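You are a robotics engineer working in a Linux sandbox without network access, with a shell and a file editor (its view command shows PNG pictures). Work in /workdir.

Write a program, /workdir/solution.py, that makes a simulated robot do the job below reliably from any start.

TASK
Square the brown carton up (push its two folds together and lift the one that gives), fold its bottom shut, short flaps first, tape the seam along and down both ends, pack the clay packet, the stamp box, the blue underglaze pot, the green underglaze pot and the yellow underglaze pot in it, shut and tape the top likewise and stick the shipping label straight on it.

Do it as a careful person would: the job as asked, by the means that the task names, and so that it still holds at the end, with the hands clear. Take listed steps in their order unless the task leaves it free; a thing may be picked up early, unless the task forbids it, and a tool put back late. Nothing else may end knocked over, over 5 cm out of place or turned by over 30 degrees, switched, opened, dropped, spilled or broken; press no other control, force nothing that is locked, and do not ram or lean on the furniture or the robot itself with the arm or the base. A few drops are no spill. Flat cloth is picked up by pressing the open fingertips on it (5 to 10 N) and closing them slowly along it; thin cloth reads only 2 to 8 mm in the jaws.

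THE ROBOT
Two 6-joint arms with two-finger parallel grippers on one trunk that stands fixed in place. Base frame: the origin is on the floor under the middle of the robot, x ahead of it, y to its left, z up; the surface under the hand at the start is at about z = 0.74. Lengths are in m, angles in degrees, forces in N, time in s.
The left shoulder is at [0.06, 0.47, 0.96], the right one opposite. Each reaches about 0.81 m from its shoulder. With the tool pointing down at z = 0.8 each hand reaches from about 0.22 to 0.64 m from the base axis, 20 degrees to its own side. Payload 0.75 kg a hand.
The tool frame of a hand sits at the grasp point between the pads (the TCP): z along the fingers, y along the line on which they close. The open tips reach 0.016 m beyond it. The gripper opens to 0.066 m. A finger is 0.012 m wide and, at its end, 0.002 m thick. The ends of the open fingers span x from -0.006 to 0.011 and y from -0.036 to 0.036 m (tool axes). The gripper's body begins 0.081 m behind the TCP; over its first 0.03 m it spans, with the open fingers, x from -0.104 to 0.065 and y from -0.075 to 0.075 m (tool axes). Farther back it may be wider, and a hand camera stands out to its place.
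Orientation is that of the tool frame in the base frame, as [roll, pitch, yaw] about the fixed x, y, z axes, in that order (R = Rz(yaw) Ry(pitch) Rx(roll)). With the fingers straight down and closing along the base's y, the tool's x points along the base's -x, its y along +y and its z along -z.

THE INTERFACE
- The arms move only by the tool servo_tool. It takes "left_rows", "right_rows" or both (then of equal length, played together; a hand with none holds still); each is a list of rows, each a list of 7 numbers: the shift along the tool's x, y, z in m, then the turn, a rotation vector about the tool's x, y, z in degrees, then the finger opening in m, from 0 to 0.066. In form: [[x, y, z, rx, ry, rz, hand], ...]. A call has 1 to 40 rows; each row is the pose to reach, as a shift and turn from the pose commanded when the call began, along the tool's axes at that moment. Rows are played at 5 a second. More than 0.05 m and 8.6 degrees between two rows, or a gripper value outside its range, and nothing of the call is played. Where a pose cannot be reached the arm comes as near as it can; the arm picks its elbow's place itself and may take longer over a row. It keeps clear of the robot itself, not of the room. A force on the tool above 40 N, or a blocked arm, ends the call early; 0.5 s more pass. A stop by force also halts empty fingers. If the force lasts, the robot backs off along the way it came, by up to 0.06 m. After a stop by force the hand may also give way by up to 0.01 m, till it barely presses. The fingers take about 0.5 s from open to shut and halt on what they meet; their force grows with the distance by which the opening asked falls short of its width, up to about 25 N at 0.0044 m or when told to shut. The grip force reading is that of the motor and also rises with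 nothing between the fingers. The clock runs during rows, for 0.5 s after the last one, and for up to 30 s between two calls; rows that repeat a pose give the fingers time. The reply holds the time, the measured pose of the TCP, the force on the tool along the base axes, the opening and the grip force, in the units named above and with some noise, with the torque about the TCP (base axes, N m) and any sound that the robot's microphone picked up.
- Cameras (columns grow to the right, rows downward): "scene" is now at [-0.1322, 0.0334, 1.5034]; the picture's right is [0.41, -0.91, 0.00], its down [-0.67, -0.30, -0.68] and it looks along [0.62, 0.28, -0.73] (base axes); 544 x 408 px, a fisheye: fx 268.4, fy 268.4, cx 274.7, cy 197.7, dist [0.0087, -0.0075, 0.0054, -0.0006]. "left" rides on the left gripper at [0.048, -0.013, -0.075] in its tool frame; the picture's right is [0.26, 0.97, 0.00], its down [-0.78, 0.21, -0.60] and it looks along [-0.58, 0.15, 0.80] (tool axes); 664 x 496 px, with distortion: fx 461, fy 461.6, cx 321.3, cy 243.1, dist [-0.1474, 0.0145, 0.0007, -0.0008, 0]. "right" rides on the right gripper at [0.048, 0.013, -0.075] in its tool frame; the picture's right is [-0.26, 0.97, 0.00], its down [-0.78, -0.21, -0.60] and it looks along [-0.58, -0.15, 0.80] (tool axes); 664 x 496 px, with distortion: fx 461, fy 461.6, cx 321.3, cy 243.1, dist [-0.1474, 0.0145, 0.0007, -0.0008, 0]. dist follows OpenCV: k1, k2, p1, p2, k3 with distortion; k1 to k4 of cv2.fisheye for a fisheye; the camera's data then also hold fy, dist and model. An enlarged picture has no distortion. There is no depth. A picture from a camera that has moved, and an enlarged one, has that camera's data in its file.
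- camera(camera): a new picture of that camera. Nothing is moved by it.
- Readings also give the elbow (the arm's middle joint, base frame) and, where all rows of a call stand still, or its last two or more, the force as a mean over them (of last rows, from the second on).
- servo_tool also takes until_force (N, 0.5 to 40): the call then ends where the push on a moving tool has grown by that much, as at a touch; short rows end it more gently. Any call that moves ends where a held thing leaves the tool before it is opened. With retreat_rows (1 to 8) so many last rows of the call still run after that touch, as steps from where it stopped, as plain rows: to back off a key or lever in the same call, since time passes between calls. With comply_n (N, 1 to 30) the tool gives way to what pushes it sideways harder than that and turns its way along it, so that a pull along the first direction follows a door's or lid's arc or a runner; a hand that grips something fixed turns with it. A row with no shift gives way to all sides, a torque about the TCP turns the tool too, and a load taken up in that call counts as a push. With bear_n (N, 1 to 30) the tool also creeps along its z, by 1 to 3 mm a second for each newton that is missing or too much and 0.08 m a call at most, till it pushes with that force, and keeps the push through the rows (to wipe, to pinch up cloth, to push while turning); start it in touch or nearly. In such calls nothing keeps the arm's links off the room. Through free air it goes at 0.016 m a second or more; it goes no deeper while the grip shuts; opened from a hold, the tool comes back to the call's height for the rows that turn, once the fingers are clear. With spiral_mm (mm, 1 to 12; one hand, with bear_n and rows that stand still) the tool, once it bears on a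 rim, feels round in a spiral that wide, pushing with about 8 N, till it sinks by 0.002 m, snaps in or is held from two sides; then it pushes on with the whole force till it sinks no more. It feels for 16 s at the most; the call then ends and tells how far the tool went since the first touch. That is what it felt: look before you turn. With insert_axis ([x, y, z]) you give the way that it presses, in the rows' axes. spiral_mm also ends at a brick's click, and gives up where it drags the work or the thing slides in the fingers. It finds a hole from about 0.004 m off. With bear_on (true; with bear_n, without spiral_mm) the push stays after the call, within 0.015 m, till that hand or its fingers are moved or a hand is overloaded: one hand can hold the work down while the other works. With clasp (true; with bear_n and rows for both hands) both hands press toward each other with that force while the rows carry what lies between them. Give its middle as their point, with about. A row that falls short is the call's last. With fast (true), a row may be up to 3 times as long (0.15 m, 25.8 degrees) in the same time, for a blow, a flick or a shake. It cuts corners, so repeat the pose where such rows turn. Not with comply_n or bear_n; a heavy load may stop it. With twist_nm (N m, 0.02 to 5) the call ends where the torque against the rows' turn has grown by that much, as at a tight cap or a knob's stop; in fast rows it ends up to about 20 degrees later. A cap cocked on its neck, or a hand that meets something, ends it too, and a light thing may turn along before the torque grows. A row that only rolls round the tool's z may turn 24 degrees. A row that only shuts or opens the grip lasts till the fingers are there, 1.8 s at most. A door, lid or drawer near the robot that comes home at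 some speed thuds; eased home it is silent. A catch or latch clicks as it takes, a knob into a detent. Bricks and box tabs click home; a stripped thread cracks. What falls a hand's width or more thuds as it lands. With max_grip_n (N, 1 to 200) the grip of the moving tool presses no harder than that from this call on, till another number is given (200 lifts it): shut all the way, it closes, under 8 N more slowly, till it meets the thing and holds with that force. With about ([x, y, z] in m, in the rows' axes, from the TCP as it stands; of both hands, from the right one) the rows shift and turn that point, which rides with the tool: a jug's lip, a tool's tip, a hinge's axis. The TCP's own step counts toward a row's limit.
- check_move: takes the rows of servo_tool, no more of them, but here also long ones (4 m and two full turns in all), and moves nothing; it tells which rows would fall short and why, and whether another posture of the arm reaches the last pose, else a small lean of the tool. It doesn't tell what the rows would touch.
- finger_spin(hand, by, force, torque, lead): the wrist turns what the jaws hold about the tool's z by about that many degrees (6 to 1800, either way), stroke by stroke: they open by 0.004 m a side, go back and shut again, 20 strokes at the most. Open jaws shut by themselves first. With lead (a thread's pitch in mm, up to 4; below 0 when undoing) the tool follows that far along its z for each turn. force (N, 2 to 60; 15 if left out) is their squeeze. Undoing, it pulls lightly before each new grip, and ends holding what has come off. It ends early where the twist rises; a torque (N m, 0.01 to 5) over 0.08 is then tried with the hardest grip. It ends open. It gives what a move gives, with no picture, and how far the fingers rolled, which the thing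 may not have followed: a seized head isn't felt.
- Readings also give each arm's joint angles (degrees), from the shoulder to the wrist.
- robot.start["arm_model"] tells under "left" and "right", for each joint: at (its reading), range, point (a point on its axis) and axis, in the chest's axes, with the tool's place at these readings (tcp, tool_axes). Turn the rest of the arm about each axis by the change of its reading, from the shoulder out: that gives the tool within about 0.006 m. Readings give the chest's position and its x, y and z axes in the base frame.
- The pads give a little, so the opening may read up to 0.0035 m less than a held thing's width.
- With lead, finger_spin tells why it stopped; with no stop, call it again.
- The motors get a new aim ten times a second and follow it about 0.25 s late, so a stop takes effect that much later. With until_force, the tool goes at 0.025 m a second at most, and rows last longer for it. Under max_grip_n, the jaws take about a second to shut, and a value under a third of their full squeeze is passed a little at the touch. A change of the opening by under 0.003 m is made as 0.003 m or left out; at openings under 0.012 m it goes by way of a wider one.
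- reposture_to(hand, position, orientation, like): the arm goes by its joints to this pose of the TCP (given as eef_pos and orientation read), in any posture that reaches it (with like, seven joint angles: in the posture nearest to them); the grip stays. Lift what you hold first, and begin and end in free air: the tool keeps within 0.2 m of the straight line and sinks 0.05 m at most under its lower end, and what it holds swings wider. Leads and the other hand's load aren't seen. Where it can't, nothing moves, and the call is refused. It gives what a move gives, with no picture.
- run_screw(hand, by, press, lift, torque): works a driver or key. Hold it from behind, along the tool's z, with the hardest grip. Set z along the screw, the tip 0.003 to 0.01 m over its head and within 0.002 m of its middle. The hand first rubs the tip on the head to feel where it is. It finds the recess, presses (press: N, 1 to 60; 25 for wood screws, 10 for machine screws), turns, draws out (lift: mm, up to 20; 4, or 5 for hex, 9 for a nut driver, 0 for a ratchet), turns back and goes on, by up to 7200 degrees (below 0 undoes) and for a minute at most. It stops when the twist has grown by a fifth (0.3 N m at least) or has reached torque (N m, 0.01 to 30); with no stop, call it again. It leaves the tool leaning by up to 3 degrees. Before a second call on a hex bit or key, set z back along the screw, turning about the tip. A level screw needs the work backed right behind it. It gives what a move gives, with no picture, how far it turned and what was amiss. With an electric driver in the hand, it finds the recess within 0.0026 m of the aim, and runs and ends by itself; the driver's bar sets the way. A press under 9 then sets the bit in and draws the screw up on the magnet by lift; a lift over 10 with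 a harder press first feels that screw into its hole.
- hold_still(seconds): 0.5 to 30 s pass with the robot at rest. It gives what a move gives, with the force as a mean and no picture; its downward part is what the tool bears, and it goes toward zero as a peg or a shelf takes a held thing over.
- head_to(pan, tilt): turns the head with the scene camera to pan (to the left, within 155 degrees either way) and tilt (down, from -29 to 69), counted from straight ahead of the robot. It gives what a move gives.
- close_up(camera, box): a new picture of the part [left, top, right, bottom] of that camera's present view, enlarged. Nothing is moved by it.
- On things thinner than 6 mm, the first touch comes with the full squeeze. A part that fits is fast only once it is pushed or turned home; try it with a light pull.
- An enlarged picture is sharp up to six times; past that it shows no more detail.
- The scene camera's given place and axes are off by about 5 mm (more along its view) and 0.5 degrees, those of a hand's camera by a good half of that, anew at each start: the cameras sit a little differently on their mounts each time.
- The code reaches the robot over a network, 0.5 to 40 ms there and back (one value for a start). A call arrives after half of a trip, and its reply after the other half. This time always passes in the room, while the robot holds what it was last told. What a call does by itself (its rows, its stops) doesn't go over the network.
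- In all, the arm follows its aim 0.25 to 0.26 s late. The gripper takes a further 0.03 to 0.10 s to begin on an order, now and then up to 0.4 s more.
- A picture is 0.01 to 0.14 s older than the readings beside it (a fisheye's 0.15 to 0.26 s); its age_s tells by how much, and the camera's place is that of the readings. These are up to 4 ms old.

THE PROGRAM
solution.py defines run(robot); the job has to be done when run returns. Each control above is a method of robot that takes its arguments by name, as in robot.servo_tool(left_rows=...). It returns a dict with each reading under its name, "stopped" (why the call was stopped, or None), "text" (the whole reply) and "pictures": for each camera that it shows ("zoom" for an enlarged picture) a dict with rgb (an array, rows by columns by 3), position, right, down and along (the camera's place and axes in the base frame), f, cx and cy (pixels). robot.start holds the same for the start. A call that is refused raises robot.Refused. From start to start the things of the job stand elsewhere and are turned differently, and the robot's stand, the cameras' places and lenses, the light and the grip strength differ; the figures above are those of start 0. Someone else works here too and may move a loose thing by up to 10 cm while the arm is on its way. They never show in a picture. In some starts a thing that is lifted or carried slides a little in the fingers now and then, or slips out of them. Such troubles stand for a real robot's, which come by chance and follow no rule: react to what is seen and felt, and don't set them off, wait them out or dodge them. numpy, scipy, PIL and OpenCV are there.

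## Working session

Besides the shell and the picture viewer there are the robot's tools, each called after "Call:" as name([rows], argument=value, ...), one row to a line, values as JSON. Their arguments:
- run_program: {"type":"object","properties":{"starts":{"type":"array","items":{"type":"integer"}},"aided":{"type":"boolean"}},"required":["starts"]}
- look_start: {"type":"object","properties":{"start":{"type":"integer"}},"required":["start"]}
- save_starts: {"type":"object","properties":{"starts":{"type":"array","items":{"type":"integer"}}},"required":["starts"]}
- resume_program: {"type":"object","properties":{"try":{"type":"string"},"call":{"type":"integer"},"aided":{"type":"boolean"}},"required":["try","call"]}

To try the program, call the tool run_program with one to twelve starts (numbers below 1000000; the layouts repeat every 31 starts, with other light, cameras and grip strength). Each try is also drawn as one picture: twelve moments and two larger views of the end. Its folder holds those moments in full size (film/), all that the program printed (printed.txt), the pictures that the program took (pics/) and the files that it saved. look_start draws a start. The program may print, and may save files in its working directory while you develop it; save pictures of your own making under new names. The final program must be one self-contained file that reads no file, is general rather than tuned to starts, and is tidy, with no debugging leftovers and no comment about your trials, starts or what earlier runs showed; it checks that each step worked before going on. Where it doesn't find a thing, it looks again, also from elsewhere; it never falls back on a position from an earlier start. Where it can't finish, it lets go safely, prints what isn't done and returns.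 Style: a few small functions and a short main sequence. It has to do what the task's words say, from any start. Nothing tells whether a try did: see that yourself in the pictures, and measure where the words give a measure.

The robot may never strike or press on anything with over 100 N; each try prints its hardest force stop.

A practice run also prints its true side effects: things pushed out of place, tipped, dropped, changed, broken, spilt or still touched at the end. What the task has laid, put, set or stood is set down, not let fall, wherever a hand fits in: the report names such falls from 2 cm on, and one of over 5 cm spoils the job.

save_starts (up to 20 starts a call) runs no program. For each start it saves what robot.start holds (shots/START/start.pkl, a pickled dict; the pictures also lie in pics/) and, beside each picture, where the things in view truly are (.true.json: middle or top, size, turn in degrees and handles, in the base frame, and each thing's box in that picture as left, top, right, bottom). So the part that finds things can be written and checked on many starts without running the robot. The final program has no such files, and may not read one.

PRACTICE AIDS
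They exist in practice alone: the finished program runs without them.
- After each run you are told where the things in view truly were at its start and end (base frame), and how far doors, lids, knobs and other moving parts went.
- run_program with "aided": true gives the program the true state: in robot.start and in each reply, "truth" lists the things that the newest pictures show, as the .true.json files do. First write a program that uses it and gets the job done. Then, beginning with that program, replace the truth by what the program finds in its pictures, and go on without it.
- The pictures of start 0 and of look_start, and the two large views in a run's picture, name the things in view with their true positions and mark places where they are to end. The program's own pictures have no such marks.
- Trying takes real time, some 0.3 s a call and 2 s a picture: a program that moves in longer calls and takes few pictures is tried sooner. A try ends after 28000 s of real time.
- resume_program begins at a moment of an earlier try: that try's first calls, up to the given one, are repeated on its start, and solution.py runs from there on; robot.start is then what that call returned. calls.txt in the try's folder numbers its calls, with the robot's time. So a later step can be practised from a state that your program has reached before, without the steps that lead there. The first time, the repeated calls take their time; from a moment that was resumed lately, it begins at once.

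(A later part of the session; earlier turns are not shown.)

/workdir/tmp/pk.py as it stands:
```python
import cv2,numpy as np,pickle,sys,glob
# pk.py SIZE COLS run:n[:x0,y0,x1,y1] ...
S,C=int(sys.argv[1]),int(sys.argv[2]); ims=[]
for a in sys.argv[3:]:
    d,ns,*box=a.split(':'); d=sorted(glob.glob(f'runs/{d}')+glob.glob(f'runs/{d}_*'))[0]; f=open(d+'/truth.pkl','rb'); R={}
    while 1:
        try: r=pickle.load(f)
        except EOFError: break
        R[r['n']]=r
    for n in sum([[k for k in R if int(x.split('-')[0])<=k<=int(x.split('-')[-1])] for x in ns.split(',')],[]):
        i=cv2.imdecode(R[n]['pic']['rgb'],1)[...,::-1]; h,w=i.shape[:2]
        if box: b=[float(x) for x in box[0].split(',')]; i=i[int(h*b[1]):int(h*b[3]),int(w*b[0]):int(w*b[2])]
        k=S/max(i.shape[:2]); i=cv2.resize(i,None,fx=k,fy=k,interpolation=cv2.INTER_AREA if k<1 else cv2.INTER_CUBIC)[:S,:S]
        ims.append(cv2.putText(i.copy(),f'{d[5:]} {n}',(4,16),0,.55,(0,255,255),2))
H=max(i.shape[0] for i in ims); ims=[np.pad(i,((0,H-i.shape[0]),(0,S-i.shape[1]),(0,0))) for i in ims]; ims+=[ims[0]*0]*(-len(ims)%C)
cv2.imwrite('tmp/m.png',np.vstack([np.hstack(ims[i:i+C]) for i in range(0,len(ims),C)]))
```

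```bash
cd /workdir; cat dev/p1_sight.py
```

```text
# ---------------------------------------------------------------- fitting shapes to pictures

# Points on a thing's edges, the edges' directions, the two faces that meet there, and points on its faces.
Shape = namedtuple('Shape', 'points tangents faces body')
# Where a thing stands, how it is turned, and how well its shape fits there (0 to 1).
Place = namedtuple('Place', 'p yaw score', defaults=(1,))


def line(a, b, count, face=Z, other=None):
    points = a + (b - a) * (np.arange(count)[:, None] + 0.5) / count
    return Shape(points, np.tile(unit(b - a), (count, 1)), np.tile([face, face if other is None else other], (count, 1, 1)), np.zeros((0, 3)))


def joined(*shapes):
    return Shape(*map(np.concatenate, zip(*shapes)))


def outline(corners, count):
    """A level polygon, seen from above."""
    shape = joined(*(line(a, b, count) for a, b in zip(corners, np.roll(corners, -1, axis=0))))
    middle = np.mean(corners, axis=0)
    return shape._replace(body=np.concatenate([middle + (shape.points[::2] - middle) * k for k in (0.5, 0.85)]))


def oblong(length, width, z, centre=ZERO):
    return np.array([centre + (length * i / 2, width * j / 2, z) for i, j in ((1, 1), (-1, 1), (-1, -1), (1, -1))])


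def disc(radius, centre):
    return outline(np.array([centre + heading(a) * radius for a in range(0, 360, 12)]), 1)


def walls(length, width, height, count):
    """The feet and the upright edges of a box on the table."""
    feet, out = oblong(length, width, TABLE), (Y, -X, -Y, X)
    shape = joined(*(line(feet[i], feet[(i + 1) % 4], count, out[i]) for i in range(4)),
                   *(line(feet[i], feet[i] + Z * height, count, out[i], out[i - 1]) for i in range(4)))
    return shape._replace(body=shape.points[:4 * count] * (0.8, 0.8, 1) + Z * height * 0.4)


def cuboid(length, width, height, count=6):
    return joined(outline(oblong(length, width, TABLE + height), count), walls(length, width, height, count // 2))


def hue_mask(picture, hues, saturations, values=(0.15, 2)):
    h, s, v = cv2.split(cv2.cvtColor(smooth(picture), cv2.COLOR_RGB2HSV))
    return (abs(wrap(h - np.mean(hues))) <= np.ptp(hues) / 2) & (s >= saturations[0]) & (s <= saturations[1]) & (v > values[0]) & (v < values[1])


def smooth(picture):
    return cv2.GaussianBlur(picture['rgb'].astype(np.float32) / 255, (0, 0), 0.8)


def coloured(picture, colour):
    """The mask of one of the COLOURS. The green of the pot is told from the table's by how much purer it is."""
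    mask = hue_mask(picture, *COLOURS[colour])
    if colour == 'green':
        purity = np.log(smooth(picture)[..., 1] + 0.05) - np.log(smooth(picture)[..., 0] + 0.05)
        table = coloured(picture, 'table')
        mask &= purity > 0.13 + (np.median(purity[table]) if table.mean() > 0.18 else 0.1)
    return mask


COLOURS = {'table': ((58, 175), (0.07, 0.45)), 'card': ((26, 44), (0.33, 0.75)), 'taped card': ((15, 46), (0.3, 1), (0.03, 2)),
           'orange': ((16, 38), (0.55, 1), (0.3, 2)),
           'red': ((-12, 13), (0.5, 1)), 'yellow': ((45, 66), (0.33, 1), (0.35, 2)), 'green': ((105, 170), (0.22, 1)),
           'blue': ((205, 250), (0.3, 1), (0.25, 2)), 'white': ((0, 360), (0, 0.09), (0.58, 2)), 'pale': ((0, 360), (0, 0.22), (0.6, 2))}


def sampled(picture, image, points):
    """The image's values at these points of space; zero outside it."""
    pixels = project(picture, points).astype(np.float32).reshape(-1, points.shape[-2], 2)
    parts = [cv2.remap(image, part, None, cv2.INTER_LINEAR) for part in np.array_split(pixels, len(pixels) // 30000 + 1)]
    return np.concatenate(parts).reshape(points.shape[:-1] + image.shape[2:])


def placed(vectors, yaws):
    c, s = (f(yaws).reshape((-1,) + (1,) * (vectors.ndim - 1)) for f in (cos, sin))
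    x, y, z = np.moveaxis(vectors, -1, 0)
    return np.stack([c * x - s * y, s * x + c * y, z + 0 * c], axis=-1)


def contrast(picture, image, points, tangents, gap):
    """How much the two sides of each edge differ (0 to 1); what is hidden or out of view counts as undecided."""
    across = np.cross(tangents, points - picture['position'])
    across *= gap / np.linalg.norm(across, axis=-1, keepdims=True)
    a, b = (sampled(picture, image, points + side) for side in (across, -across))
    step = np.linalg.norm(a - b, axis=-1)
    return np.where(np.minimum(a[..., 0], b[..., 0]) <= 0, 0.35, step / (step + 12))


def features(picture, colour, hide_robot=True):
    """Lightness (below zero on the robot), two axes of colour and the mask of the colour looked for."""
    mask = cv2.GaussianBlur(coloured(picture, colour).astype(np.float32), (0, 0), 0.8)
    lab = cv2.cvtColor(smooth(picture), cv2.COLOR_RGB2Lab)
    robot = ((lab[..., 0] < 36) & (np.linalg.norm(lab[..., 1:], axis=-1) < 4.5) & hide_robot & (colour != 'white')).astype(np.uint8)
    robot = cv2.morphologyEx(robot, cv2.MORPH_OPEN, np.ones((4, 4)))
    if picture['position'][2] > 1.4:
        cv2.fillPoly(robot, [project(picture, outline(PLATE * (0.5, 1, 1) + X * PLATE[0, 0] / 2, 12).points).astype(np.int32)], 1)
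    lab[cv2.dilate(robot, np.ones((5, 5))) > 0, 0] = -1000
    return np.dstack([lab * np.float32([0.6, 1, 1]), mask * 15])


def rate(picture, image, shape, poses, gap):
    shift = (poses * (1, 1, 0))[:, None]
    points, tangents, faces, body = (placed(part, poses[:, 2]) for part in shape)
    seen = np.einsum('knfi,kni->knf', faces, picture['position'] - points - shift).max(axis=-1) > 0
    edges = np.sum(contrast(picture, image, points + shift, tangents, gap) * seen, axis=1) / seen.sum(axis=1)
    return 0.75 * edges + 0.25 * sampled(picture, image, body + shift)[..., 3].mean(axis=1) / 15


def fit(picture, shape, colour, guesses, span, turn):
    """The Place at which the shape fits best, within span and turn of one of the guesses."""
    image, radius = features(picture, colour), np.linalg.norm(shape.points[:, :2], axis=1).max()
    gap = np.clip(radius / 12, 0.003, 0.008)
    step = vec(gap, gap, np.degrees(gap / radius) * (turn > 0)) * 1.3

    def around(poses, counts):
        grid = np.stack(np.meshgrid(*(np.arange(-n, n + 1) for n in counts)), axis=-1).reshape(-1, 3)
        return (poses[:, None] + grid * step).reshape(-1, 3)

    poses = around(np.array([(*g.p[:2], g.yaw) for g in guesses]), np.round(vec(span, span, turn) / np.maximum(step, 1e-9)))
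    pixel = norm(guesses[0].p - picture['position']) / picture['f']
    for keep in (30, 12, 5, 2, 1):
        scores = np.concatenate([rate(picture, image, shape, part, max(gap, 1.2 * pixel)) for part in np.array_split(poses, len(poses) // 1500 + 1)])
        best = poses[np.argsort(-scores)[:keep]]
        step, gap = step / 2, max(gap / 2, 0.001)
        poses = np.unique(around(best, (1, 1, int(turn > 0))).round(6), axis=0)
    return Place(level(best[0], TABLE), best[0, 2], scores.max())


def blobs(picture, colour, z, least, most=1):
    """Places on the level z of the patches of that colour and size (m2), the largest first."""
    _, _, stats, middles = cv2.connectedComponentsWithStats(coloured(picture, colour).astype(np.uint8))
    points = on_level(picture, middles, z)
    areas = stats[:, cv2.CC_STAT_AREA] * np.sum((points - picture['position']) ** 2, axis=1) / picture['f'] ** 2
    return [Place(points[i], 0) for i in np.argsort(-areas) if i and least < areas[i] < most]


# ---------------------------------------------------------------- the head's camera

# The robot's own base plate, on which the camera's place and colour cast are checked.
PLATE = oblong(0.4184, 1.2008, 0.8364, vec(-0.03, 0, 0))


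def calibration(picture):
    """The shift, the turn and the colour gains that make the plate in the picture look as it is."""
    points, tangents, _, _ = joined(*(line(PLATE[i], PLATE[(i + 1) % 4], n) for i, n in enumerate((25, 40, 25, 60))))
    image = cv2.cvtColor(smooth(picture), cv2.COLOR_RGB2Lab)
    out, offsets, arms = np.cross(tangents, Z), np.linspace(-0.025, 0.025, 101), points - picture['position']
    profiles = np.mean([sampled(picture, image, (points + tangents * along)[:, None] + out[:, None] * offsets[:, None])
                        for along in np.linspace(-0.012, 0.012, 9)], axis=0)
    profiles = cv2.GaussianBlur(profiles, (9, 1), 2)
    steps = np.linalg.norm(profiles[:, 4:] - profiles[:, :-4], axis=-1)
    peaks = (steps[:, 1:-1] > 1.3) & (steps[:, 1:-1] >= steps[:, 2:]) & (steps[:, 1:-1] >= steps[:, :-2])
    misses = offsets[3:-3][peaks.argmax(axis=1)]
    normals = np.cross(tangents, arms)
    normals /= np.sum(normals * out, axis=1, keepdims=True)
    rows = np.hstack([normals * 0.005, np.cross(arms, normals) * np.radians(0.5)])
    good = (profiles[..., 0].min(axis=1) > 0) & peaks.any(axis=1)
    error = least_squares(lambda e: np.r_[(rows @ e + misses)[good] / 0.001, e * 0.7], np.zeros(6), loss='cauchy').x
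    grey = np.median(sampled(picture, smooth(picture), outline(oblong(0.14, 0.5, 0.833, X * 0.1), 12).body[None])[0], axis=0)
    return error[:3] * 0.005, turned(error[3:] * 0.5), np.float32(grey.mean() / grey)


def corrected(picture, shift=ZERO, turn=np.eye(3), gains=1):
    glare = np.clip((picture['rgb'].astype(np.float32) - 215) / 40, 0, 1)
    rgb = np.minimum(picture['rgb'] * (gains + (np.maximum(gains, 1) - gains) * glare), 255)
    return dict(picture, rgb=rgb, position=picture['position'] + shift,
                **{axis: turn @ picture[axis] for axis in ('right', 'down', 'along')})


# ---------------------------------------------------------------- finding the things

LENGTH, WIDTH, HEIGHT, FLAP, BOARD = 0.22, 0.15, 0.104, 0.075, 0.0035
BOTTOM_UP, TOP_UP = TABLE + 0.187, TABLE + 0.111

# The lying carton: the middle of its lowest wall, the way from its left fold to its right one, and how far it is open.
Tube = namedtuple('Tube', 'p yaw angle')
# The upright carton: the middle of its upper rim, and the ways of its long walls (to the left) and of its short walls (ahead).
# The flaps' angles count inward from upright: the far one, the right one, the near one and the left one.
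Box = namedtuple('Box', 'top t s flaps', defaults=(None,))


def box_at(top, degrees, skew=0):
    return Box(top, heading(degrees), heading(degrees - 90 + skew))


FLAT = outline(oblong(0.376, 0.259, TABLE + 0.009), 14)
LABEL_LEVEL = TABLE + 0.075
LABEL = outline(oblong(0.114, 0.076, LABEL_LEVEL), 10)
# The gun's axes: x from where its handle is gripped to its nose, z up as it lies on its side.
HANDLE, HUB, ROLLER = vec(-0.047, 0, 0), vec(0.077, 0.026, 0), vec(0.183, -0.033, 0)
GUN = joined(disc(0.054, Z * 0.793)._replace(body=np.zeros((0, 3))), disc(0.0375, Z * 0.796), outline(oblong(0.13, 0.021, 0.784, HANDLE - HUB), 10))
HELD_GUN = joined(*(disc(radius, centre + Z * z)._replace(body=np.zeros((0, 3))) for radius, centre, z in ((0.054, HUB, 0.024), (0.012, ROLLER, 0.025))),
                  disc(0.0375, HUB + Z * 0.027), line(ROLLER + vec(0.012, 0, -0.024), ROLLER + vec(0.012, 0, 0.024), 12))

# The width is what the jaws take, at the height grasp.
Kind = namedtuple('Kind', 'width length height grasp weight colour shape')
Good = namedtuple('Good', 'p yaw score kind')


def packet(width, length, height, weight, colour):
    return Kind(width, length, height, 0.031, weight, colour, cuboid(width, length, height))


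def standing_pot(colour):
    return Kind(0.042, 0.042, 0.046, 0.038, 0.8, colour, disc(0.021, Z * (TABLE + 0.046)))


def lying_pot(colour):
    """Its sides at the height of its axis, and the rims of its ends."""
    ends = [Z * (TABLE + 0.021) + Y * y for y in (-0.023, 0.023)]
    rim = [(X * cos(a) + Z * sin(a)) * 0.021 for a in range(0, 361, 30)]
    shape = joined(*(line(ends[0] + rim[k], ends[1] + rim[k], 8) for k in (0, 6)),
                   *(line(end + a, end + b, 1, unit(a + b), Y * np.sign(end[1])) for end in ends for a, b in zip(rim, rim[1:])))
    return Kind(0.042, 0.046, 0.042, 0.03, 0.8, colour, shape._replace(body=np.array([end * (1, 0.88, 1) + point for end in ends for point in rim[1:6]])))


GOODS = {'stamp box': [packet(0.05, 0.075, 0.032, 0.6, 'orange')], 'clay packet': [packet(0.052, 0.085, 0.038, 3, 'pale')],
         **{colour + ' pot': [standing_pot(colour), lying_pot(colour)] for colour in ('yellow', 'blue', 'green')}}


def from_above(picture, colour, xs, ys):
    """The mask of a colour on a grid of the table's level."""
    return sampled(picture, coloured(picture, colour).astype(np.float32), np.stack(np.broadcast_arrays(xs[:, None], ys, TABLE), axis=-1)) > 0.5


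def find_table(picture):
    """The near edge and the left edge of the work table."""
    xs, ys = np.arange(0.2, 0.7, 0.004), np.arange(-0.5, 0.6, 0.004)
    green = from_above(picture, 'table', xs, ys)
    near = xs[np.argmax(green[:, ys < 0.22].mean(axis=1) > 0.2)]
    return near, ys[green[(xs > near) & (xs < near + 0.3)].mean(axis=0) > 0.3].max(initial=0)


def best_fit(picture, shape, colour, guesses, span, turn, least=0.45):
    place = fit(picture, shape, colour, guesses[:5], span, turn) if guesses else None
    return place if place and place.score > least else None


def find_flat(picture, near, left):
    xs, ys = np.arange(near, near + 0.42, 0.005), np.arange(-0.65, left, 0.005)
    i, j = np.nonzero(from_above(picture, 'card', xs, ys))
    guesses = [Place(vec(np.median(xs[i]), np.median(ys[j]), TABLE), -70)] if len(i) > 1000 else []
    return best_fit(picture, FLAT, 'card', guesses, 0.06, 90)


def find_label(picture):
    guesses = [g for g in blobs(picture, 'white', LABEL_LEVEL, 0.002, 0.012) if 0.4 < g.p[0] < 0.8 and -0.15 < g.p[1] < 0.4]
    return best_fit(picture, LABEL, 'white', guesses, 0.03, 50, 0.55)


def paper(picture):
    """The picture with the label all white, print and all, and the rest dark."""
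    pale = hue_mask(picture, (0, 360), (0, 0.2), (0.5, 2)) & ~hue_mask(picture, (80, 175), (0.09, 1))
    mask = (pale | coloured(picture, 'red')).astype(np.uint8)
    size = int(0.012 * picture['f'])
    mask = cv2.morphologyEx(mask, cv2.MORPH_CLOSE, cv2.getStructuringElement(cv2.MORPH_ELLIPSE, (size, size)))
    return dict(picture, rgb=np.dstack([mask * 200 + 50] * 3))


def find_held_label(picture, corner, yaw):
    """The near right corner of the label that hangs from the left hand."""
    at, droop = Z * corner[2], sloped(X, 36)
    shape = joined(line(at, at + Y * 0.03, 12), line(at, at + droop * 0.025, 6))
    shape = shape._replace(body=np.array([at + droop * a + Y * b for a, b in product((0.003, 0.012), (0.003, 0.012, 0.024))]))
    return best_fit(paper(picture), shape, 'white', [Place(corner, yaw)], 0.024, 20, 0.62)


def find_gun(picture):
    guesses = [g for g in blobs(picture, 'red', 0.796, 0.0015) if g.p[1] < -0.25]
    place = best_fit(picture, GUN, 'red', guesses, 0.015, 70)
    return place and place._replace(p=level(place.p - rot(Z, place.yaw) @ HUB, TABLE + 0.029))


def is_round(kind):
    return kind.width == kind.length


def fit_good(picture, kinds, guesses, span, expected=None):
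    """The one of these kinds that fits best; the expected one is turned much as the guess says."""
    found = []
    for kind in kinds:
        turn, least = (0, 0.55) if is_round(kind) else (10 if kind is expected else 90, 0.4)
        place = best_fit(picture, kind.shape, kind.colour, guesses, span, turn, least)
        found += [Good(*place, kind)] if place else []
    return max(found, key=lambda good: good.score, default=None)


def find_good(picture, kinds, allowed):
    """Where one of the goods is, among the points that are allowed."""
    orange, colour = kinds[0].colour == 'orange', kinds[0].colour.replace('pale', 'white')
    guesses = [g for g in blobs(picture, colour, TABLE + 0.03, 0.0002 if orange else 0.0003, 0.008) if allowed(g.p)]
    return fit_good(picture, kinds, guesses, 0.04 if orange else 0.02)


def carton_faces(foot, t, s, up, height, flaps):
    """A corner and two sides of each wall and each upper flap, for many cartons at once. A flap's angle counts inward."""
    corners = [foot + t * i * (LENGTH + BOARD) / 2 + s * j * (WIDTH + BOARD) / 2 for i, j in ((1, 1), (-1, 1), (-1, -1), (1, -1), (1, 1))]
    faces = []
    for k, (a, b) in enumerate(zip(corners, corners[1:])):
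        rise, angle = up * (height - 0.004 * (k % 2)), flaps[:, k:k + 1]
        inward = np.cross(b - a, up) / norm((b - a)[0])
        faces += [(a, b - a, rise), (a + rise + (up * np.maximum(sin(angle), 0) + inward * np.maximum(-sin(angle), 0) / 2) * BOARD, b - a, FLAP * (up * cos(angle) + inward * sin(angle)))]
    return np.array([np.broadcast_arrays(*face) for face in faces], np.float32).transpose(2, 0, 1, 3)


def standing(z, numbers):
    """The numbers are x, y, the seam's heading, the skew and the four flaps' angles."""
    box = box_at(numbers[:, :2] @ [X, Y] + Z * TABLE, numbers[:, 2:3], numbers[:, 3:4])
    return carton_faces(*box[:3], Z, z - TABLE, numbers[:, 4:])


def lying(numbers):
    """The numbers are those of a Tube."""
    yaw, angle = numbers[:, 2:3], numbers[:, 3:4]
    s, up = heading(yaw) * cos(angle) + Z * sin(angle), heading(yaw - 90)
    foot = numbers[:, :2] @ [X, Y] + Z * (TABLE + 0.006) + s * WIDTH / 2 - up * 0.131
    return carton_faces(foot, heading(yaw), s, up, BOTTOM_UP - TABLE, 0 * numbers)


def in_view(picture, faces, points):
    sides = np.concatenate([faces[:, :, 1:], np.cross(faces[:, :, 1:2], faces[:, :, 2:])], axis=2)
    eye, seen = ((p - faces[:, :, :1]) @ np.linalg.inv(sides) for p in (np.float32(picture['position']), points[:, None]))
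    share = eye[..., 2:] / (eye[..., 2:] - seen[..., 2:] + 1e-9)
    across, along, _ = np.moveaxis(abs(eye + (seen - eye) * share - 0.5), -1, 0)
    return ~np.any((share[..., 0] < 0.992) & (across < 0.51) & (along < 0.51), axis=1)


def edge_fit(picture, image, faces, gap):
    """How much better than chance the edges in view show in the picture. A hinge counts as far as its flap is bent."""
    steps = (np.arange(8) + 0.5) / 8
    marks = np.float32([(1, *pair) for step in steps for pair in ((step, 0), (step, 1), (0, step), (1, step))])
    points = (marks @ faces).reshape(len(faces), -1, 3)
    tangents = (np.tile(np.float32([Y, Y, Z, Z]), (len(steps), 1)) @ faces).reshape(points.shape)
    weights = np.tile([(1, 0, 0.5, 0.5), (1, 1, 0.5, 0.5)], (len(faces), 4, len(steps)))
    weights[:, 1::2, ::4] = np.linalg.norm(np.cross(faces[:, 1::2, 2], unit(faces[0, 0, 2])), axis=-1)[..., None] / FLAP
    weights = weights.reshape(len(faces), -1) * in_view(picture, faces, points)
    return np.mean((contrast(picture, image, points, tangents, gap) - 0.35) * weights, axis=1) * 2


def outline_fit(picture, image, faces):
    """How much more card than other things the faces cover in the picture, as a share of the carton's size."""
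    gain = cv2.resize((image[..., 3] / 7.5 - 1) * (image[..., 0] > 0), None, fx=0.25, fy=0.25, interpolation=cv2.INTER_AREA)
    corners = project(picture, np.array([(1, 0, 0), (1, 1, 0), (1, 1, 1), (1, 0, 1)]) @ faces)
    gains = []
    for quads in np.int32(corners.reshape(len(faces), -1, 4, 2) * 4 - 6):
        cover = np.zeros(gain.shape, np.uint8)
        for quad in quads:
            cv2.fillConvexPoly(cover, quad, 1, shift=4)
        gains.append(gain[cover > 0].sum())
    return np.array(gains) / (0.25 * 0.25 * picture['f'] / norm(faces[0, 0, 0] - picture['position'])) ** 2


def refined(score, guess, spread):
    """The numbers, about spread from the guess, at which score(many numbers, gap) is highest, as the gap across the edges narrows."""
    random, middle, scatter = np.random.default_rng(0), np.zeros(len(guess)), np.eye(len(guess)) * 4
    for gap in np.geomspace(0.009, 0.0018, 22):
        tries = random.multivariate_normal(middle, scatter, 240)
        best = tries[np.argsort(0.005 * np.log1p(tries ** 2).sum(axis=1) - score(guess + tries * spread, gap))[:24]]
        scatter = 0.5 * scatter + 0.5 * (best - middle).T @ (best - middle) / len(best)
        middle = best.mean(axis=0)
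    return guess + middle * spread


def fit_carton(picture, faces_of, guess, spread):
    """The numbers at which faces_of(numbers) is most like the picture, and how well its edges show there."""
    image = features(picture, 'taped card')

    def score(numbers, gap):
        faces = faces_of(numbers)
        return edge_fit(picture, image, faces, gap) + outline_fit(picture, image, faces) * gap * 50

    numbers = refined(score, guess, spread)
    return numbers, edge_fit(picture, image, faces_of(numbers[None]), 0.0018)[0]


def fit_held(picture, shape, colour, origin, axes, pivot, spread):
    """The origin and the axes of a thing in the hand, which may have slid and turned about pivot, and how well its shape fits."""
    image = features(picture, colour, False)

    def moved(numbers, points):
        return (points - pivot) @ (axes @ turned(numbers[:, 3:])).transpose(0, 2, 1) + origin + (pivot + numbers[:, None, :3]) @ axes.T

    def score(numbers, gap):
        points = moved(numbers, shape.points)
        edges = contrast(picture, image, points, moved(numbers, shape.points + shape.tangents) - points, gap * 0.7)
        return 0.75 * edges.mean(axis=1) + 0.25 * sampled(picture, image, moved(numbers, shape.body))[..., 3].mean(axis=1) / 15

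    best = refined(score, np.zeros(6), spread)[None]
    return moved(best, ZERO[None])[0, 0], axes @ turned(best[0, 3:]), score(best, 0.0018)[0]


def find_held_gun(picture, origin, axes, grip):
    *pose, score = fit_held(picture, HELD_GUN, 'red', origin, axes, grip, vec(0.007, 0.005, 0.005, 3, 7, 3))
    log('   gun score', round(score, 2))
    return pose if score > 0.42 else None


def find_roller(picture, guess, t, s):
    """Where the gun's roller is on the level of the guess, going by its black end."""
    light = np.clip((smooth(picture).max(axis=-1) - 0.17) * 6, 0, 1)
    steps, angles = np.arange(-0.05, 0.0505, 0.001), np.arange(0, 360, 20)[:, None]
    points, spokes = (guess + steps[:, None, None] * t + steps[:, None] * s).reshape(-1, 1, 3), t * cos(angles) + Z * sin(angles)
    end = -s * np.where(spokes @ (guess - picture['position']) > 0, 0.028, 0.024)[:, None]
    core, inside, outside = (sampled(picture, light, points + end + spokes * radius).mean(axis=1) for radius in (0.005, 0.01, 0.015))
    scores = outside - (core + inside) / 2 - np.linalg.norm(points[:, 0] - guess, axis=1) * 2
    log('   roller score', round(scores.max(), 2))
    return Place(points[scores.argmax(), 0], 0) if scores.max() > 0.35 else None


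def tape_shows(picture, box):
    """Whether the seam and its line down the near wall differ in colour from the card beside them."""
    lab = cv2.cvtColor(smooth(picture), cv2.COLOR_RGB2Lab)

    def differences(points):
        on, beside = (sampled(picture, lab, points[:, None] + np.outer(offsets, box.s)).mean(axis=1) for offsets in ((-0.012, 0, 0.012), (-0.045, 0.045)))
        return np.linalg.norm(on - beside, axis=1)

    seam = differences(box.top + np.outer(np.linspace(-0.09, 0.09, 10), box.t))
    wall = differences(box.top + box.t * (LENGTH / 2 + BOARD) - np.outer((0.012, 0.02, 0.028, 0.036), Z))
    log('   shows', ii(seam), ii(wall))
    return np.mean(seam > 6) > 0.75 and wall.min() > 8


def find_tube(picture, guess, spread):
    for scale in (1, 6):
        numbers, score = fit_carton(picture, lying, vec(*guess.p[:2], *guess[1:]), np.maximum(spread, vec(0.005, 0.005, 2, 4) * (scale - 1)))
        if score > 0.045:
            return Tube(level(numbers, TABLE), *numbers[2:])


def find_box(picture, guess):
    """The carton as it is expected; where that fits badly, with its flaps at other angles or farther off."""
    z, best, highest = guess.top[2], None, 0.04
    for spread in (vec(0.012, 0.012, 5, 5, *[8] * 4), vec(0.012, 0.012, 5, 5, *[30] * 4), vec(0.04, 0.04, 14, 8, *[15] * 4)):
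        numbers, score = fit_carton(picture, partial(standing, z), vec(*guess.top[:2], azimuth(guess.t), 0, *guess.flaps), spread)
        log('   score', round(score, 3), ii(numbers[4:]))
        if score > highest:
            best, highest = box_at(level(numbers, z), *numbers[2:4])._replace(flaps=numbers[4:]), score + 0.003
        if highest > 0.075:
            break
    return best


# A thing on the table that hands and carton are to stay clear of; its length lies along yaw.
Block = namedtuple('Block', 'p yaw length width height')


def clearance(points, blocks):
    """The least distance of the points from the blocks; below zero inside."""
    least = 1
    for block in blocks:
        q = abs((np.reshape(points, (-1, 3)) - level(block.p, TABLE)) @ rot(Z, block.yaw)) - (block.length / 2, block.width / 2, block.height)
        least = min(least, np.min(np.linalg.norm(np.maximum(q, 0), axis=1) + np.minimum(q.max(axis=1), 0)))
    return least


class Bench:
    """What has been seen of the table and the things on it."""

    def __init__(self, bot):
        self.bot, self.goods, self.tube, self.box = bot, {}, None, None
        bot.rest(*bot.arms)
        bot.look()
        self.near, self.left = find_table(bot.scene)
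        self.see_label()
        self.see_gun()
        self.see_flat()
        picture = bot.zoom(vec(self.near + 0.2, self.left - 0.22, TABLE), 0.34)
        for name in GOODS:
            self.goods[name] = self.seek(picture, name) or self.see_good(name)

    def see_label(self):
        self.label = self.bot.find('label', find_label, vec(self.near + 0.33, self.left - 0.18, LABEL_LEVEL), 0.22, [self.bot.left])
        return self.label

    def see_gun(self):
        self.gun = self.bot.find('tape gun', find_gun, vec(self.near + 0.23, self.left - 0.84, TABLE), 0.3, [self.bot.right])
        return self.gun

    def see_flat(self):
        self.flat = self.bot.find('carton', lambda picture: find_flat(picture, self.near, self.left),
                                  vec(self.near + 0.19, self.left - 0.5, TABLE), 0.38, self.bot.arms)
        return self.flat

    def see_tube(self, spread):
        self.bot.rest(*self.bot.arms)
        self.tube = self.bot.find('carton', lambda picture: find_tube(picture, self.tube, spread), self.tube.p + heading(self.tube.yaw) * 0.05, 0.28)
        return self.tube

    def see_box(self, long, short, free=None):
        """Look at the upright carton, whose flaps should stand at these angles; the free arms (else both) make way."""
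        self.bot.rest(*(self.bot.arms if free is None else free))
        far, near = np.broadcast_to(long, 2)
        guess = self.box._replace(flaps=(far, short, near, short))
        self.box = self.bot.find('carton', lambda picture: find_box(picture, guess), guess.top - Z * 0.05, 0.24)
        return self.box

    def station(self, z):
        """Where the carton is shut and taped."""
        return box_at(vec(max(0.39, self.near + 0.09), -0.09, z), 138)

    def packing_place(self):
        x = max(0.36, self.near + 0.05)
        return box_at(vec(x, 0.06 + (x - 0.36) / 2, TOP_UP), 90)

    def seek(self, picture, name):
        last = self.goods.get(name)

        def allowed(p):
            on_table = 0.2 < p[0] < self.near + 0.43 and -0.35 < p[1] < self.left
            return (on_table or (last and norm((p - last.p)[:2]) < 0.14)) and clearance(level(p, TABLE), self.blocks(name)[1:]) > 0.005 and norm(p - level(self.feeder().p, p[2])) > 0.055
        return find_good(picture, GOODS[name] if last else GOODS[name][:1], allowed)

    def see_good(self, name, free=()):
        last = self.goods.get(name)
        point, radius = (last.p, 0.2) if last else (vec(self.near + 0.2, self.left - 0.3, TABLE), 0.4)
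        self.goods[name] = self.bot.find(name, lambda picture: self.seek(picture, name), point, radius, free)
        return self.goods[name]

    def feeder(self):
        return Block(self.label.p + heading(self.label.yaw) * 0.014, self.label.yaw, 0.145, 0.12, 0.078)

    def blocks(self, but=None):
        """The feeder, the part of the next table that is in use, and the goods."""
        in_use = [Block(vec(self.near + x + 0.3, self.left + y + 0.3, 0), 0, 0.6, 0.6, height) for x, y, height in ((0.13, 0.245, 0.1), (0.195, 0.16, 0.08))]
        return [self.feeder(), *in_use] + [Block(good.p, good.yaw, *good.kind[:3]) for name, good in self.goods.items() if name != but]
```

```bash
cd /workdir; sed -n '/## long2/,$p' runs/112_start21/log.txt | grep -v "heard: rip\|score" | grep -A16 "^25,12" | cut -c1-90 | head -80
```

```text
25,12 74,1,9 pv 4 0 true 18,-7,11 be 74 ln -2 f -2,-2,10 l:112,0,-57
603 seen 16,-7,12 miss 0,0,-15
60,12 67,1,9 pv 3 -2 true 47,-6,11 be 65 ln -1 f -3,-2,9 l:112,0,-57
605 seen 43,-9,12 miss -10,0,-18
85,12 63,1,9 pv 1 -4 true 75,-5,11 be 58 ln -1 f -3,-4,7 l:112,0,-57
607 seen 92,25,12 miss -5,0,-18
85,12 63,1,9 pv 2 -4 true 76,-17,11 be 59 ln -5 f -2,-3,5 l:112,0,-57
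609 seen 77,-18,12 miss -5,0,-18
85,12 63,1,9 pv -1 -4 true 75,-16,12 be 59 ln -4 f 3,3,7 l:112,0,-57
611 seen 76,-20,12 miss -5,0,-17
103,12 61,1,8 pv -3 -5 true 87,-5,11 be 56 ln -1 f 1,1,9 l:112,0,-57
108,14 60,0,1 pv -3 -2 true 92,-7,11 be 57 ln -1 f -3,-5,-3 l:112,0,-57
118,24 50 pv -3 -1 true 102,-5,22 be 49 ln 4 f 0,1,-2 l:112,0,-57
124,22 30 pv -3 -2 true 97,-4,22 be 28 ln 9 f -2,-1,-2 l:112,0,-57
137,12 28 pv -4 -2 true 109,-5,13 be 25 ln 9 f -4,-4,-2 l:112,0,-57
137,-7 24 pv -3 -3 true 106,4,12 be 19 ln 10 f -4,-3,2 l:112,0,-57
127,-9 23 pv -3 -3 true 95,3,12 be 17 ln 10 f 5,2,0 l:112,0,-57
--
25,12 74,1,9 pv 1 0 true 21,-10,11 be 73 ln -1 f -2,-2,8 l:112,0,-57
677 seen 18,-11,12 miss 0,0,-15
25,12 74,1,9 pv 1 0 true 20,-10,12 be 73 ln -1 f 0,5,6 l:112,0,-57
679 seen 20,-12,12 miss 0,0,-16
25,12 74,1,9 pv -2 0 true 23,-9,11 be 74 ln -1 f 0,4,6 l:112,0,-57
681 seen 21,-11,12 miss 0,0,-16
60,12 67,1,9 pv -5 -1 true 53,-8,11 be 66 ln 0 f -3,-3,7 l:112,0,-57
683 seen 52,-11,12 miss -5,0,-17
60,12 67,1,9 pv -7 -2 true 56,-7,11 be 65 ln 0 f -1,4,6 l:112,0,-57
685 seen 55,-8,12 miss -5,0,-18
85,12 63,1,9 pv -9 -3 true 77,-2,12 be 61 ln 1 f -4,-5,6 l:112,0,-57
687 seen 79,-4,12 miss -10,0,-18
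103,12 61,1,8 pv -9 -3 true 101,1,11 be 59 ln 2 f -4,-4,4 l:112,0,-57
108,14 60,0,1 pv -9 -2 true 101,-2,12 be 58 ln 1 f -3,-4,-6 l:112,0,-57
118,24 50 pv -9 -2 true 108,2,26 be 48 ln 7 f 0,0,-2 l:112,0,-57
124,22 30 pv -9 -2 true 106,4,30 be 28 ln 12 f -1,-1,-2 l:112,0,-57
137,12 28 pv -9 -2 true 118,5,18 be 26 ln 13 f -5,-2,-3 l:112,0,-57
137,-7 24 pv -10 -2 true 121,5,6 be 21 ln 13 f -3,-3,0 l:112,0,-57
127,-9 23 pv -9 -2 true 118,9,8 be 19 ln 15 f 6,1,-2 l:112,0,-57
126,-14 23,-6 pv -9 -2 true 74,7,11 be 17 ln 10 f 4,4,-5 l:112,0,-57
126,-50 23,-6 pv -9 -9 true 65,9,10 be 8 ln 10 f -2,-4,5 l:112,0,-57
--
25,12 74,1,9 pv 7 0 true 13,-10,11 be 70 ln -1 f -2,-2,6 l:112,0,-57
753 seen 13,-12,12 miss 0,0,-13
25,12 74,1,9 pv 6 0 true 16,-9,12 be 71 ln 0 f 0,4,8 l:112,0,-57
755 seen 14,-12,12 miss 0,0,-14
25,12 74,1,9 pv 4 0 true 16,-9,12 be 71 ln 0 f 1,4,6 l:112,0,-57
757 seen 15,-11,12 miss 0,0,-14
60,12 67,1,9 pv 1 -2 true 45,-6,12 be 63 ln 1 f -2,-3,6 l:112,0,-57
759 seen 43,-9,12 miss -10,0,-15
85,12 63,1,9 pv 0 -3 true 78,-3,11 be 58 ln 1 f -3,-3,6 l:112,0,-57
761 seen 100,5,12 miss 2,0,-15
103,12 61,1,8 pv 0 -3 true 85,-6,12 be 55 ln 1 f -3,-4,3 l:112,0,-57
108,14 60,0,1 pv -1 -1 true 87,-10,12 be 56 ln 0 f -3,-4,-5 l:112,0,-57
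118,24 50 pv -1 -2 true 95,-8,26 be 46 ln 4 f -1,0,-2 l:112,0,-57
124,22 30 pv -1 -2 true 92,-3,29 be 25 ln 11 f -2,-1,-2 l:112,0,-57
137,12 28 pv -1 -2 true 105,-1,22 be 23 ln 11 f -5,-3,-3 l:112,1,-57
137,-7 24 pv -2 -2 true 103,0,13 be 18 ln 11 f -4,-4,2 l:112,1,-57
127,-9 23 pv -1 -2 true 93,1,11 be 17 ln 11 f 3,2,0 l:112,1,-57
126,-14 23,-6 pv -1 -2 true 62,-1,11 be 15 ln 8 f 4,4,-5 l:112,1,-57
126,-50 23,-6 pv 0 -9 true 51,1,13 be 6 ln 9 f -2,-2,5 l:112,1,-57
126,-47 45,-6 pv -2 -10 true 34,-3,11 be 26 ln 4 f 4,3,4 l:112,1,-57
126,-47 60,-4 pv -4 -13 true 35,-5,10 be 39 ln -2 f 1,-4,7 l:112,1,-57
--
25,12 74,1,9 pv 4 0 true 17,-10,12 be 72 ln -1 f -2,-2,8 l:112,-1,-57
827 seen 15,-12,12 miss 0,0,-13
25,12 74,1,9 pv 2 0 true 18,-11,11 be 73 ln -1 f 0,4,7 l:112,-1,-57
829 seen 17,-12,12 miss 0,0,-14
25,12 74,1,9 pv 0 0 true 19,-10,11 be 73 ln -1 f 1,3,6 l:112,-1,-57
831 seen 17,-12,12 miss 0,0,-14
60,12 67,1,9 pv -4 -2 true 46,-11,11 be 64 ln -2 f -3,-3,6 l:112,-1,-57
833 seen 45,-11,12 miss -9,0,-16
60,12 67,1,9 pv -5 -3 true 52,-5,11 be 64 ln 0 f -1,0,9 l:112,-1,-57
835 seen 50,-10,12 miss -9,0,-16
60,12 67,1,9 pv -7 -3 true 54,-4,12 be 64 ln 0 f 3,4,7 l:112,-1,-57
837 seen 50,-9,12 miss -9,0,-15
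85,12 63,1,9 pv -9 -4 true 76,-3,10 be 60 ln 1 f -3,-3,5 l:112,-1,-57
839 seen 79,-1,12 miss -14,0,-15
103,12 61,1,8 pv -9 -4 true 97,-2,11 be 57 ln 1 f -2,-2,4 l:112,-1,-57
108,14 60,0,1 pv -10 -2 true 101,-5,12 be 58 ln 0 f -3,-3,-4 l:112,-1,-57
118,24 50 pv -10 -2 true 112,-3,23 be 49 ln 5 f 0,1,-2 l:112,-1,-57
124,22 30 pv -10 -2 true 108,0,25 be 27 ln 11 f -3,-1,-3 l:112,-1,-57
```

```bash
cd /workdir; sed -n '/## long2/,$p' runs/112_start20/log.txt | grep -v "heard: rip\|score" | cut -c1-100 | sed -n '9,62p'
```

```text
421 box 398,-99,851 139 skew 1 err 2,2 0,-2 90,93,91,94 bt=90 ft=90 lb=90 lt=91 rt=95
   gun 429,-605,769 27 0,0,0 0
432 seen -100,21,53 held 1,1,-12 -3,13,-3
434 seen -103,15,48 held -4,1,-6 -3,15,-4
-155,40 115 pv 14 1 true -165,-8,32 be 112 ln -2 f 6,-7,-6 l:112,-2,-57
-150,-42 134 pv 14 1 true -158,-6,-55 be 131 ln -2 f 8,-7,-3 l:112,-2,-57
-126,-42 134 pv 14 1 true -129,-6,-60 be 132 ln -2 f -8,8,-5 l:112,-2,-57
-125,-32 134,9 pv 14 -7 true -124,-6,-57 be 125 ln -4 f -13,7,-6 l:112,-2,-57
   ! 440 seal>tape>roll_tape>roll_up_far_end>go heard: snap, rip, rip
-125,8 130,8 pv 14 -7 true -124,-6,-17 be 121 ln -4 f -5,0,-7 l:112,-2,-57
-125,14 124,1 pv 13 -1 true -128,-9,-6 be 120 ln -3 f -7,9,-4 l:112,-2,-57
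-120,36 116 pv 13 -1 true -130,-8,18 be 112 ln -3 f -7,8,-3 l:112,-2,-57
-94,28 108 pv 14 0 true -106,-6,13 be 104 ln -2 f -5,8,-3 l:112,-2,-57
444 seen -102,-10,20 miss 0,0,0
-94,26 107 pv 14 0 true -104,0,13 be 104 ln 0 f -4,7,-2 l:112,-2,-57
-94,12 103,1,9 pv 11 3 true -105,-3,12 be 102 ln 0 f -4,4,11 l:112,-2,-57
   sunk -0.0075
-75,12 99,1,9 pv 11 4 true -84,-3,12 be 98 ln 0 f -3,3,9 l:112,-2,-57
448 seen -88,0,12 miss 0,0,-4
-50,12 93,1,9 pv 11 4 true -53,-6,12 be 93 ln -1 f -3,4,7 l:112,-2,-57
450 seen -60,-3,12 miss 0,0,-5
-15,12 84,1,9 pv 11 1 true -26,-7,11 be 81 ln -1 f -1,3,6 l:112,-2,-57
452 seen -28,-5,12 miss 0,0,-4
25,12 74,1,9 pv 9 0 true 13,-9,11 be 70 ln -1 f -2,-3,6 l:112,-2,-57
455 seen 9,-7,12 miss 0,0,-2
60,12 67,1,9 pv 7 -1 true 46,-10,10 be 62 ln -1 f -3,-3,4 l:112,-2,-57
457 seen 43,-8,12 miss -10,0,0
85,12 63,1,9 pv 5 -4 true 75,-8,11 be 55 ln 0 f -3,-3,5 l:112,-2,-57
459 seen 0 no miss -10,0,3
103,12 61,1,8 pv 5 -4 true 92,-8,10 be 52 ln 0 f -3,-3,4 l:112,-2,-57
108,14 60,0,1 pv 5 -1 true 98,-10,11 be 54 ln -1 f -2,-3,-3 l:112,-2,-57
118,24 50 pv 4 1 true 117,-11,19 be 47 ln 4 f 0,0,-2 l:112,-2,-57
124,22 30 pv 4 1 true 120,-10,20 be 27 ln 10 f -6,-4,-3 l:112,-2,-57
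137,12 28 pv 4 1 true 133,-12,10 be 24 ln 9 f -6,-4,-4 l:112,-2,-57
137,-7 24 pv 4 1 true 133,-9,-8 be 20 ln 10 f -4,-3,-3 l:112,-2,-57
127,-9 23 pv 4 1 true 127,-11,-9 be 20 ln 9 f 5,2,-6 l:112,-2,-57
126,-14 23,-6 pv -2 8 true 126,-29,-31 be 26 ln 3 f 10,3,-7 l:112,-2,-57
126,-50 23,-6 pv -2 9 true 125,-26,-63 be 26 ln 4 f 1,-5,-1 l:112,-2,-57
   ! 471 seal>tape>roll_tape>roll_down_near_end>go heard: snap
126,-47 45,-6 pv -2 10 true 128,-29,-64 be 49 ln -1 f 10,6,-7 l:112,-2,-57
126,-47 60,-4 pv -2 11 true 142,-29,-54 be 64 ln -7 f 4,0,-5 l:112,-2,-57
170,-40 60 pv 9 5 true 177,4,-52 be 60 ln 4 f -5,-5,-3 l:112,-2,-57
170,70 75 pv 9 5 true 178,4,55 be 75 ln 2 f 0,0,-7 l:112,-2,-57
   strip False
484 box 398,-100,851 138 skew 1 err 2,2 -1,-2 92,93,86,93 bt=90 rt=95
488 box 399,-101,851 139 skew 1 err 2,2 0,-2 91,92,85,92 bt=90 ft=90 lb=90 lt=91 rt=95
   gun 435,-600,769 27 0,0,0 0
499 seen -102,23,51 held 0,0,-12 -3,13,-3
501 seen -101,12,50 held -3,1,-7 -3,15,-4
-155,40 115 pv 13 1 true -166,-8,35 be 111 ln -1 f 7,-7,-7 l:111,-2,-57
-150,-42 134 pv 14 1 true -153,-5,-57 be 130 ln -1 f 8,-7,-4 l:111,-2,-57
-126,-42 134 pv 14 0 true -127,-5,-64 be 131 ln -2 f -8,8,-6 l:111,-2,-57
-125,-32 134,9 pv 13 -7 true -125,-6,-60 be 124 ln -3 f -13,9,-5 l:111,-2,-57
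   ! 507 seal>tape>roll_tape>roll_up_far_end>go heard: snap, rip
```

```bash
cd /workdir; sed -n '/## long2/,$p' runs/112_start20/log.txt | grep -A7 "^-150,-42" | cut -c1-100; grep -n "440\|439\|438" runs/112_start20/calls.txt | head; python3 tmp/pk.py 420 4 112_start21:605,607,609,761 112_start20:457,459,432,434
```

```text
-150,-42 134 pv 14 1 true -158,-6,-55 be 131 ln -2 f 8,-7,-3 l:112,-2,-57
-126,-42 134 pv 14 1 true -129,-6,-60 be 132 ln -2 f -8,8,-5 l:112,-2,-57
   ! 439 seal>tape>roll_tape>roll_up_far_end>go heard: rip, snap, rip
-125,-32 134,9 pv 14 -7 true -124,-6,-57 be 125 ln -4 f -13,7,-6 l:112,-2,-57
   ! 440 seal>tape>roll_tape>roll_up_far_end>go heard: snap, rip, rip
-125,8 130,8 pv 14 -7 true -124,-6,-17 be 121 ln -4 f -5,0,-7 l:112,-2,-57
-125,14 124,1 pv 13 -1 true -128,-9,-6 be 120 ln -3 f -7,9,-4 l:112,-2,-57
-120,36 116 pv 13 -1 true -130,-8,18 be 112 ln -3 f -7,8,-3 l:112,-2,-57
--
-150,-42 134 pv 14 1 true -153,-5,-57 be 130 ln -1 f 8,-7,-4 l:111,-2,-57
-126,-42 134 pv 14 0 true -127,-5,-64 be 131 ln -2 f -8,8,-6 l:111,-2,-57
   ! 506 seal>tape>roll_tape>roll_up_far_end>go heard: rip
-125,-32 134,9 pv 13 -7 true -125,-6,-60 be 124 ln -3 f -13,9,-5 l:111,-2,-57
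   ! 507 seal>tape>roll_tape>roll_up_far_end>go heard: snap, rip
-125,8 130,8 pv 13 -7 true -125,-4,-20 be 121 ln -3 f -6,1,-8 l:111,-2,-57
-125,14 124,1 pv 14 -1 true -126,-3,-8 be 119 ln -2 f -7,8,-3 l:111,-2,-57
-120,36 116 pv 14 -1 true -130,-5,14 be 111 ln -1 f -6,7,-3 l:111,-2,-57
--
-150,-42 134 pv 14 1 true -157,-10,-52 be 132 ln -2 f 9,-7,-4 l:112,-1,-57
-126,-42 134 pv 14 0 true -132,-10,-61 be 131 ln -3 f -10,8,-6 l:112,-1,-57
   ! 573 seal>tape>roll_tape>roll_up_far_end>go heard: rip
-125,-32 134,9 pv 14 -6 true -125,-7,-54 be 126 ln -4 f -13,7,-5 l:112,-1,-57
   ! 574 seal>tape>roll_tape>roll_up_far_end>go heard: rip
-125,8 130,8 pv 14 -7 true -125,-10,-17 be 122 ln -4 f -6,1,-8 l:112,-1,-57
-125,14 124,1 pv 14 -1 true -125,-10,-4 be 121 ln -4 f -6,8,-4 l:112,-1,-57
-120,36 116 pv 13 -1 true -131,-14,16 be 113 ln -4 f -5,6,-5 l:112,-1,-57
--
-150,-42 134 pv 13 1 true -151,-6,-42 be 134 ln -1 f 10,-8,-4 l:112,-2,-57
-126,-42 134 pv 13 1 true -125,-5,-48 be 135 ln -2 f -9,9,-6 l:112,-2,-57
   ! 641 seal>tape>roll_tape>roll_up_far_end>go heard: rip
-125,-32 134,9 pv 12 -7 true -125,-7,-47 be 128 ln -3 f -15,9,-7 l:112,-2,-57
   ! 642 seal>tape>roll_tape>roll_up_far_end>go heard: rip
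-125,8 130,8 pv 13 -7 true -124,-6,-7 be 125 ln -3 f -6,1,-8 l:112,-2,-57
-125,14 124,1 pv 14 -1 true -121,-3,6 be 123 ln -2 f -8,8,-4 l:112,-2,-57
-120,36 116 pv 13 0 true -121,-5,26 be 115 ln -1 f -5,6,-3 l:112,-2,-57
219:219 439.0 s servo_tool
220:220 440.5 s servo_tool
438:438 903.6 s servo_tool
439:439 904.7 s servo_tool
440:440 906.4 s servo_tool
```

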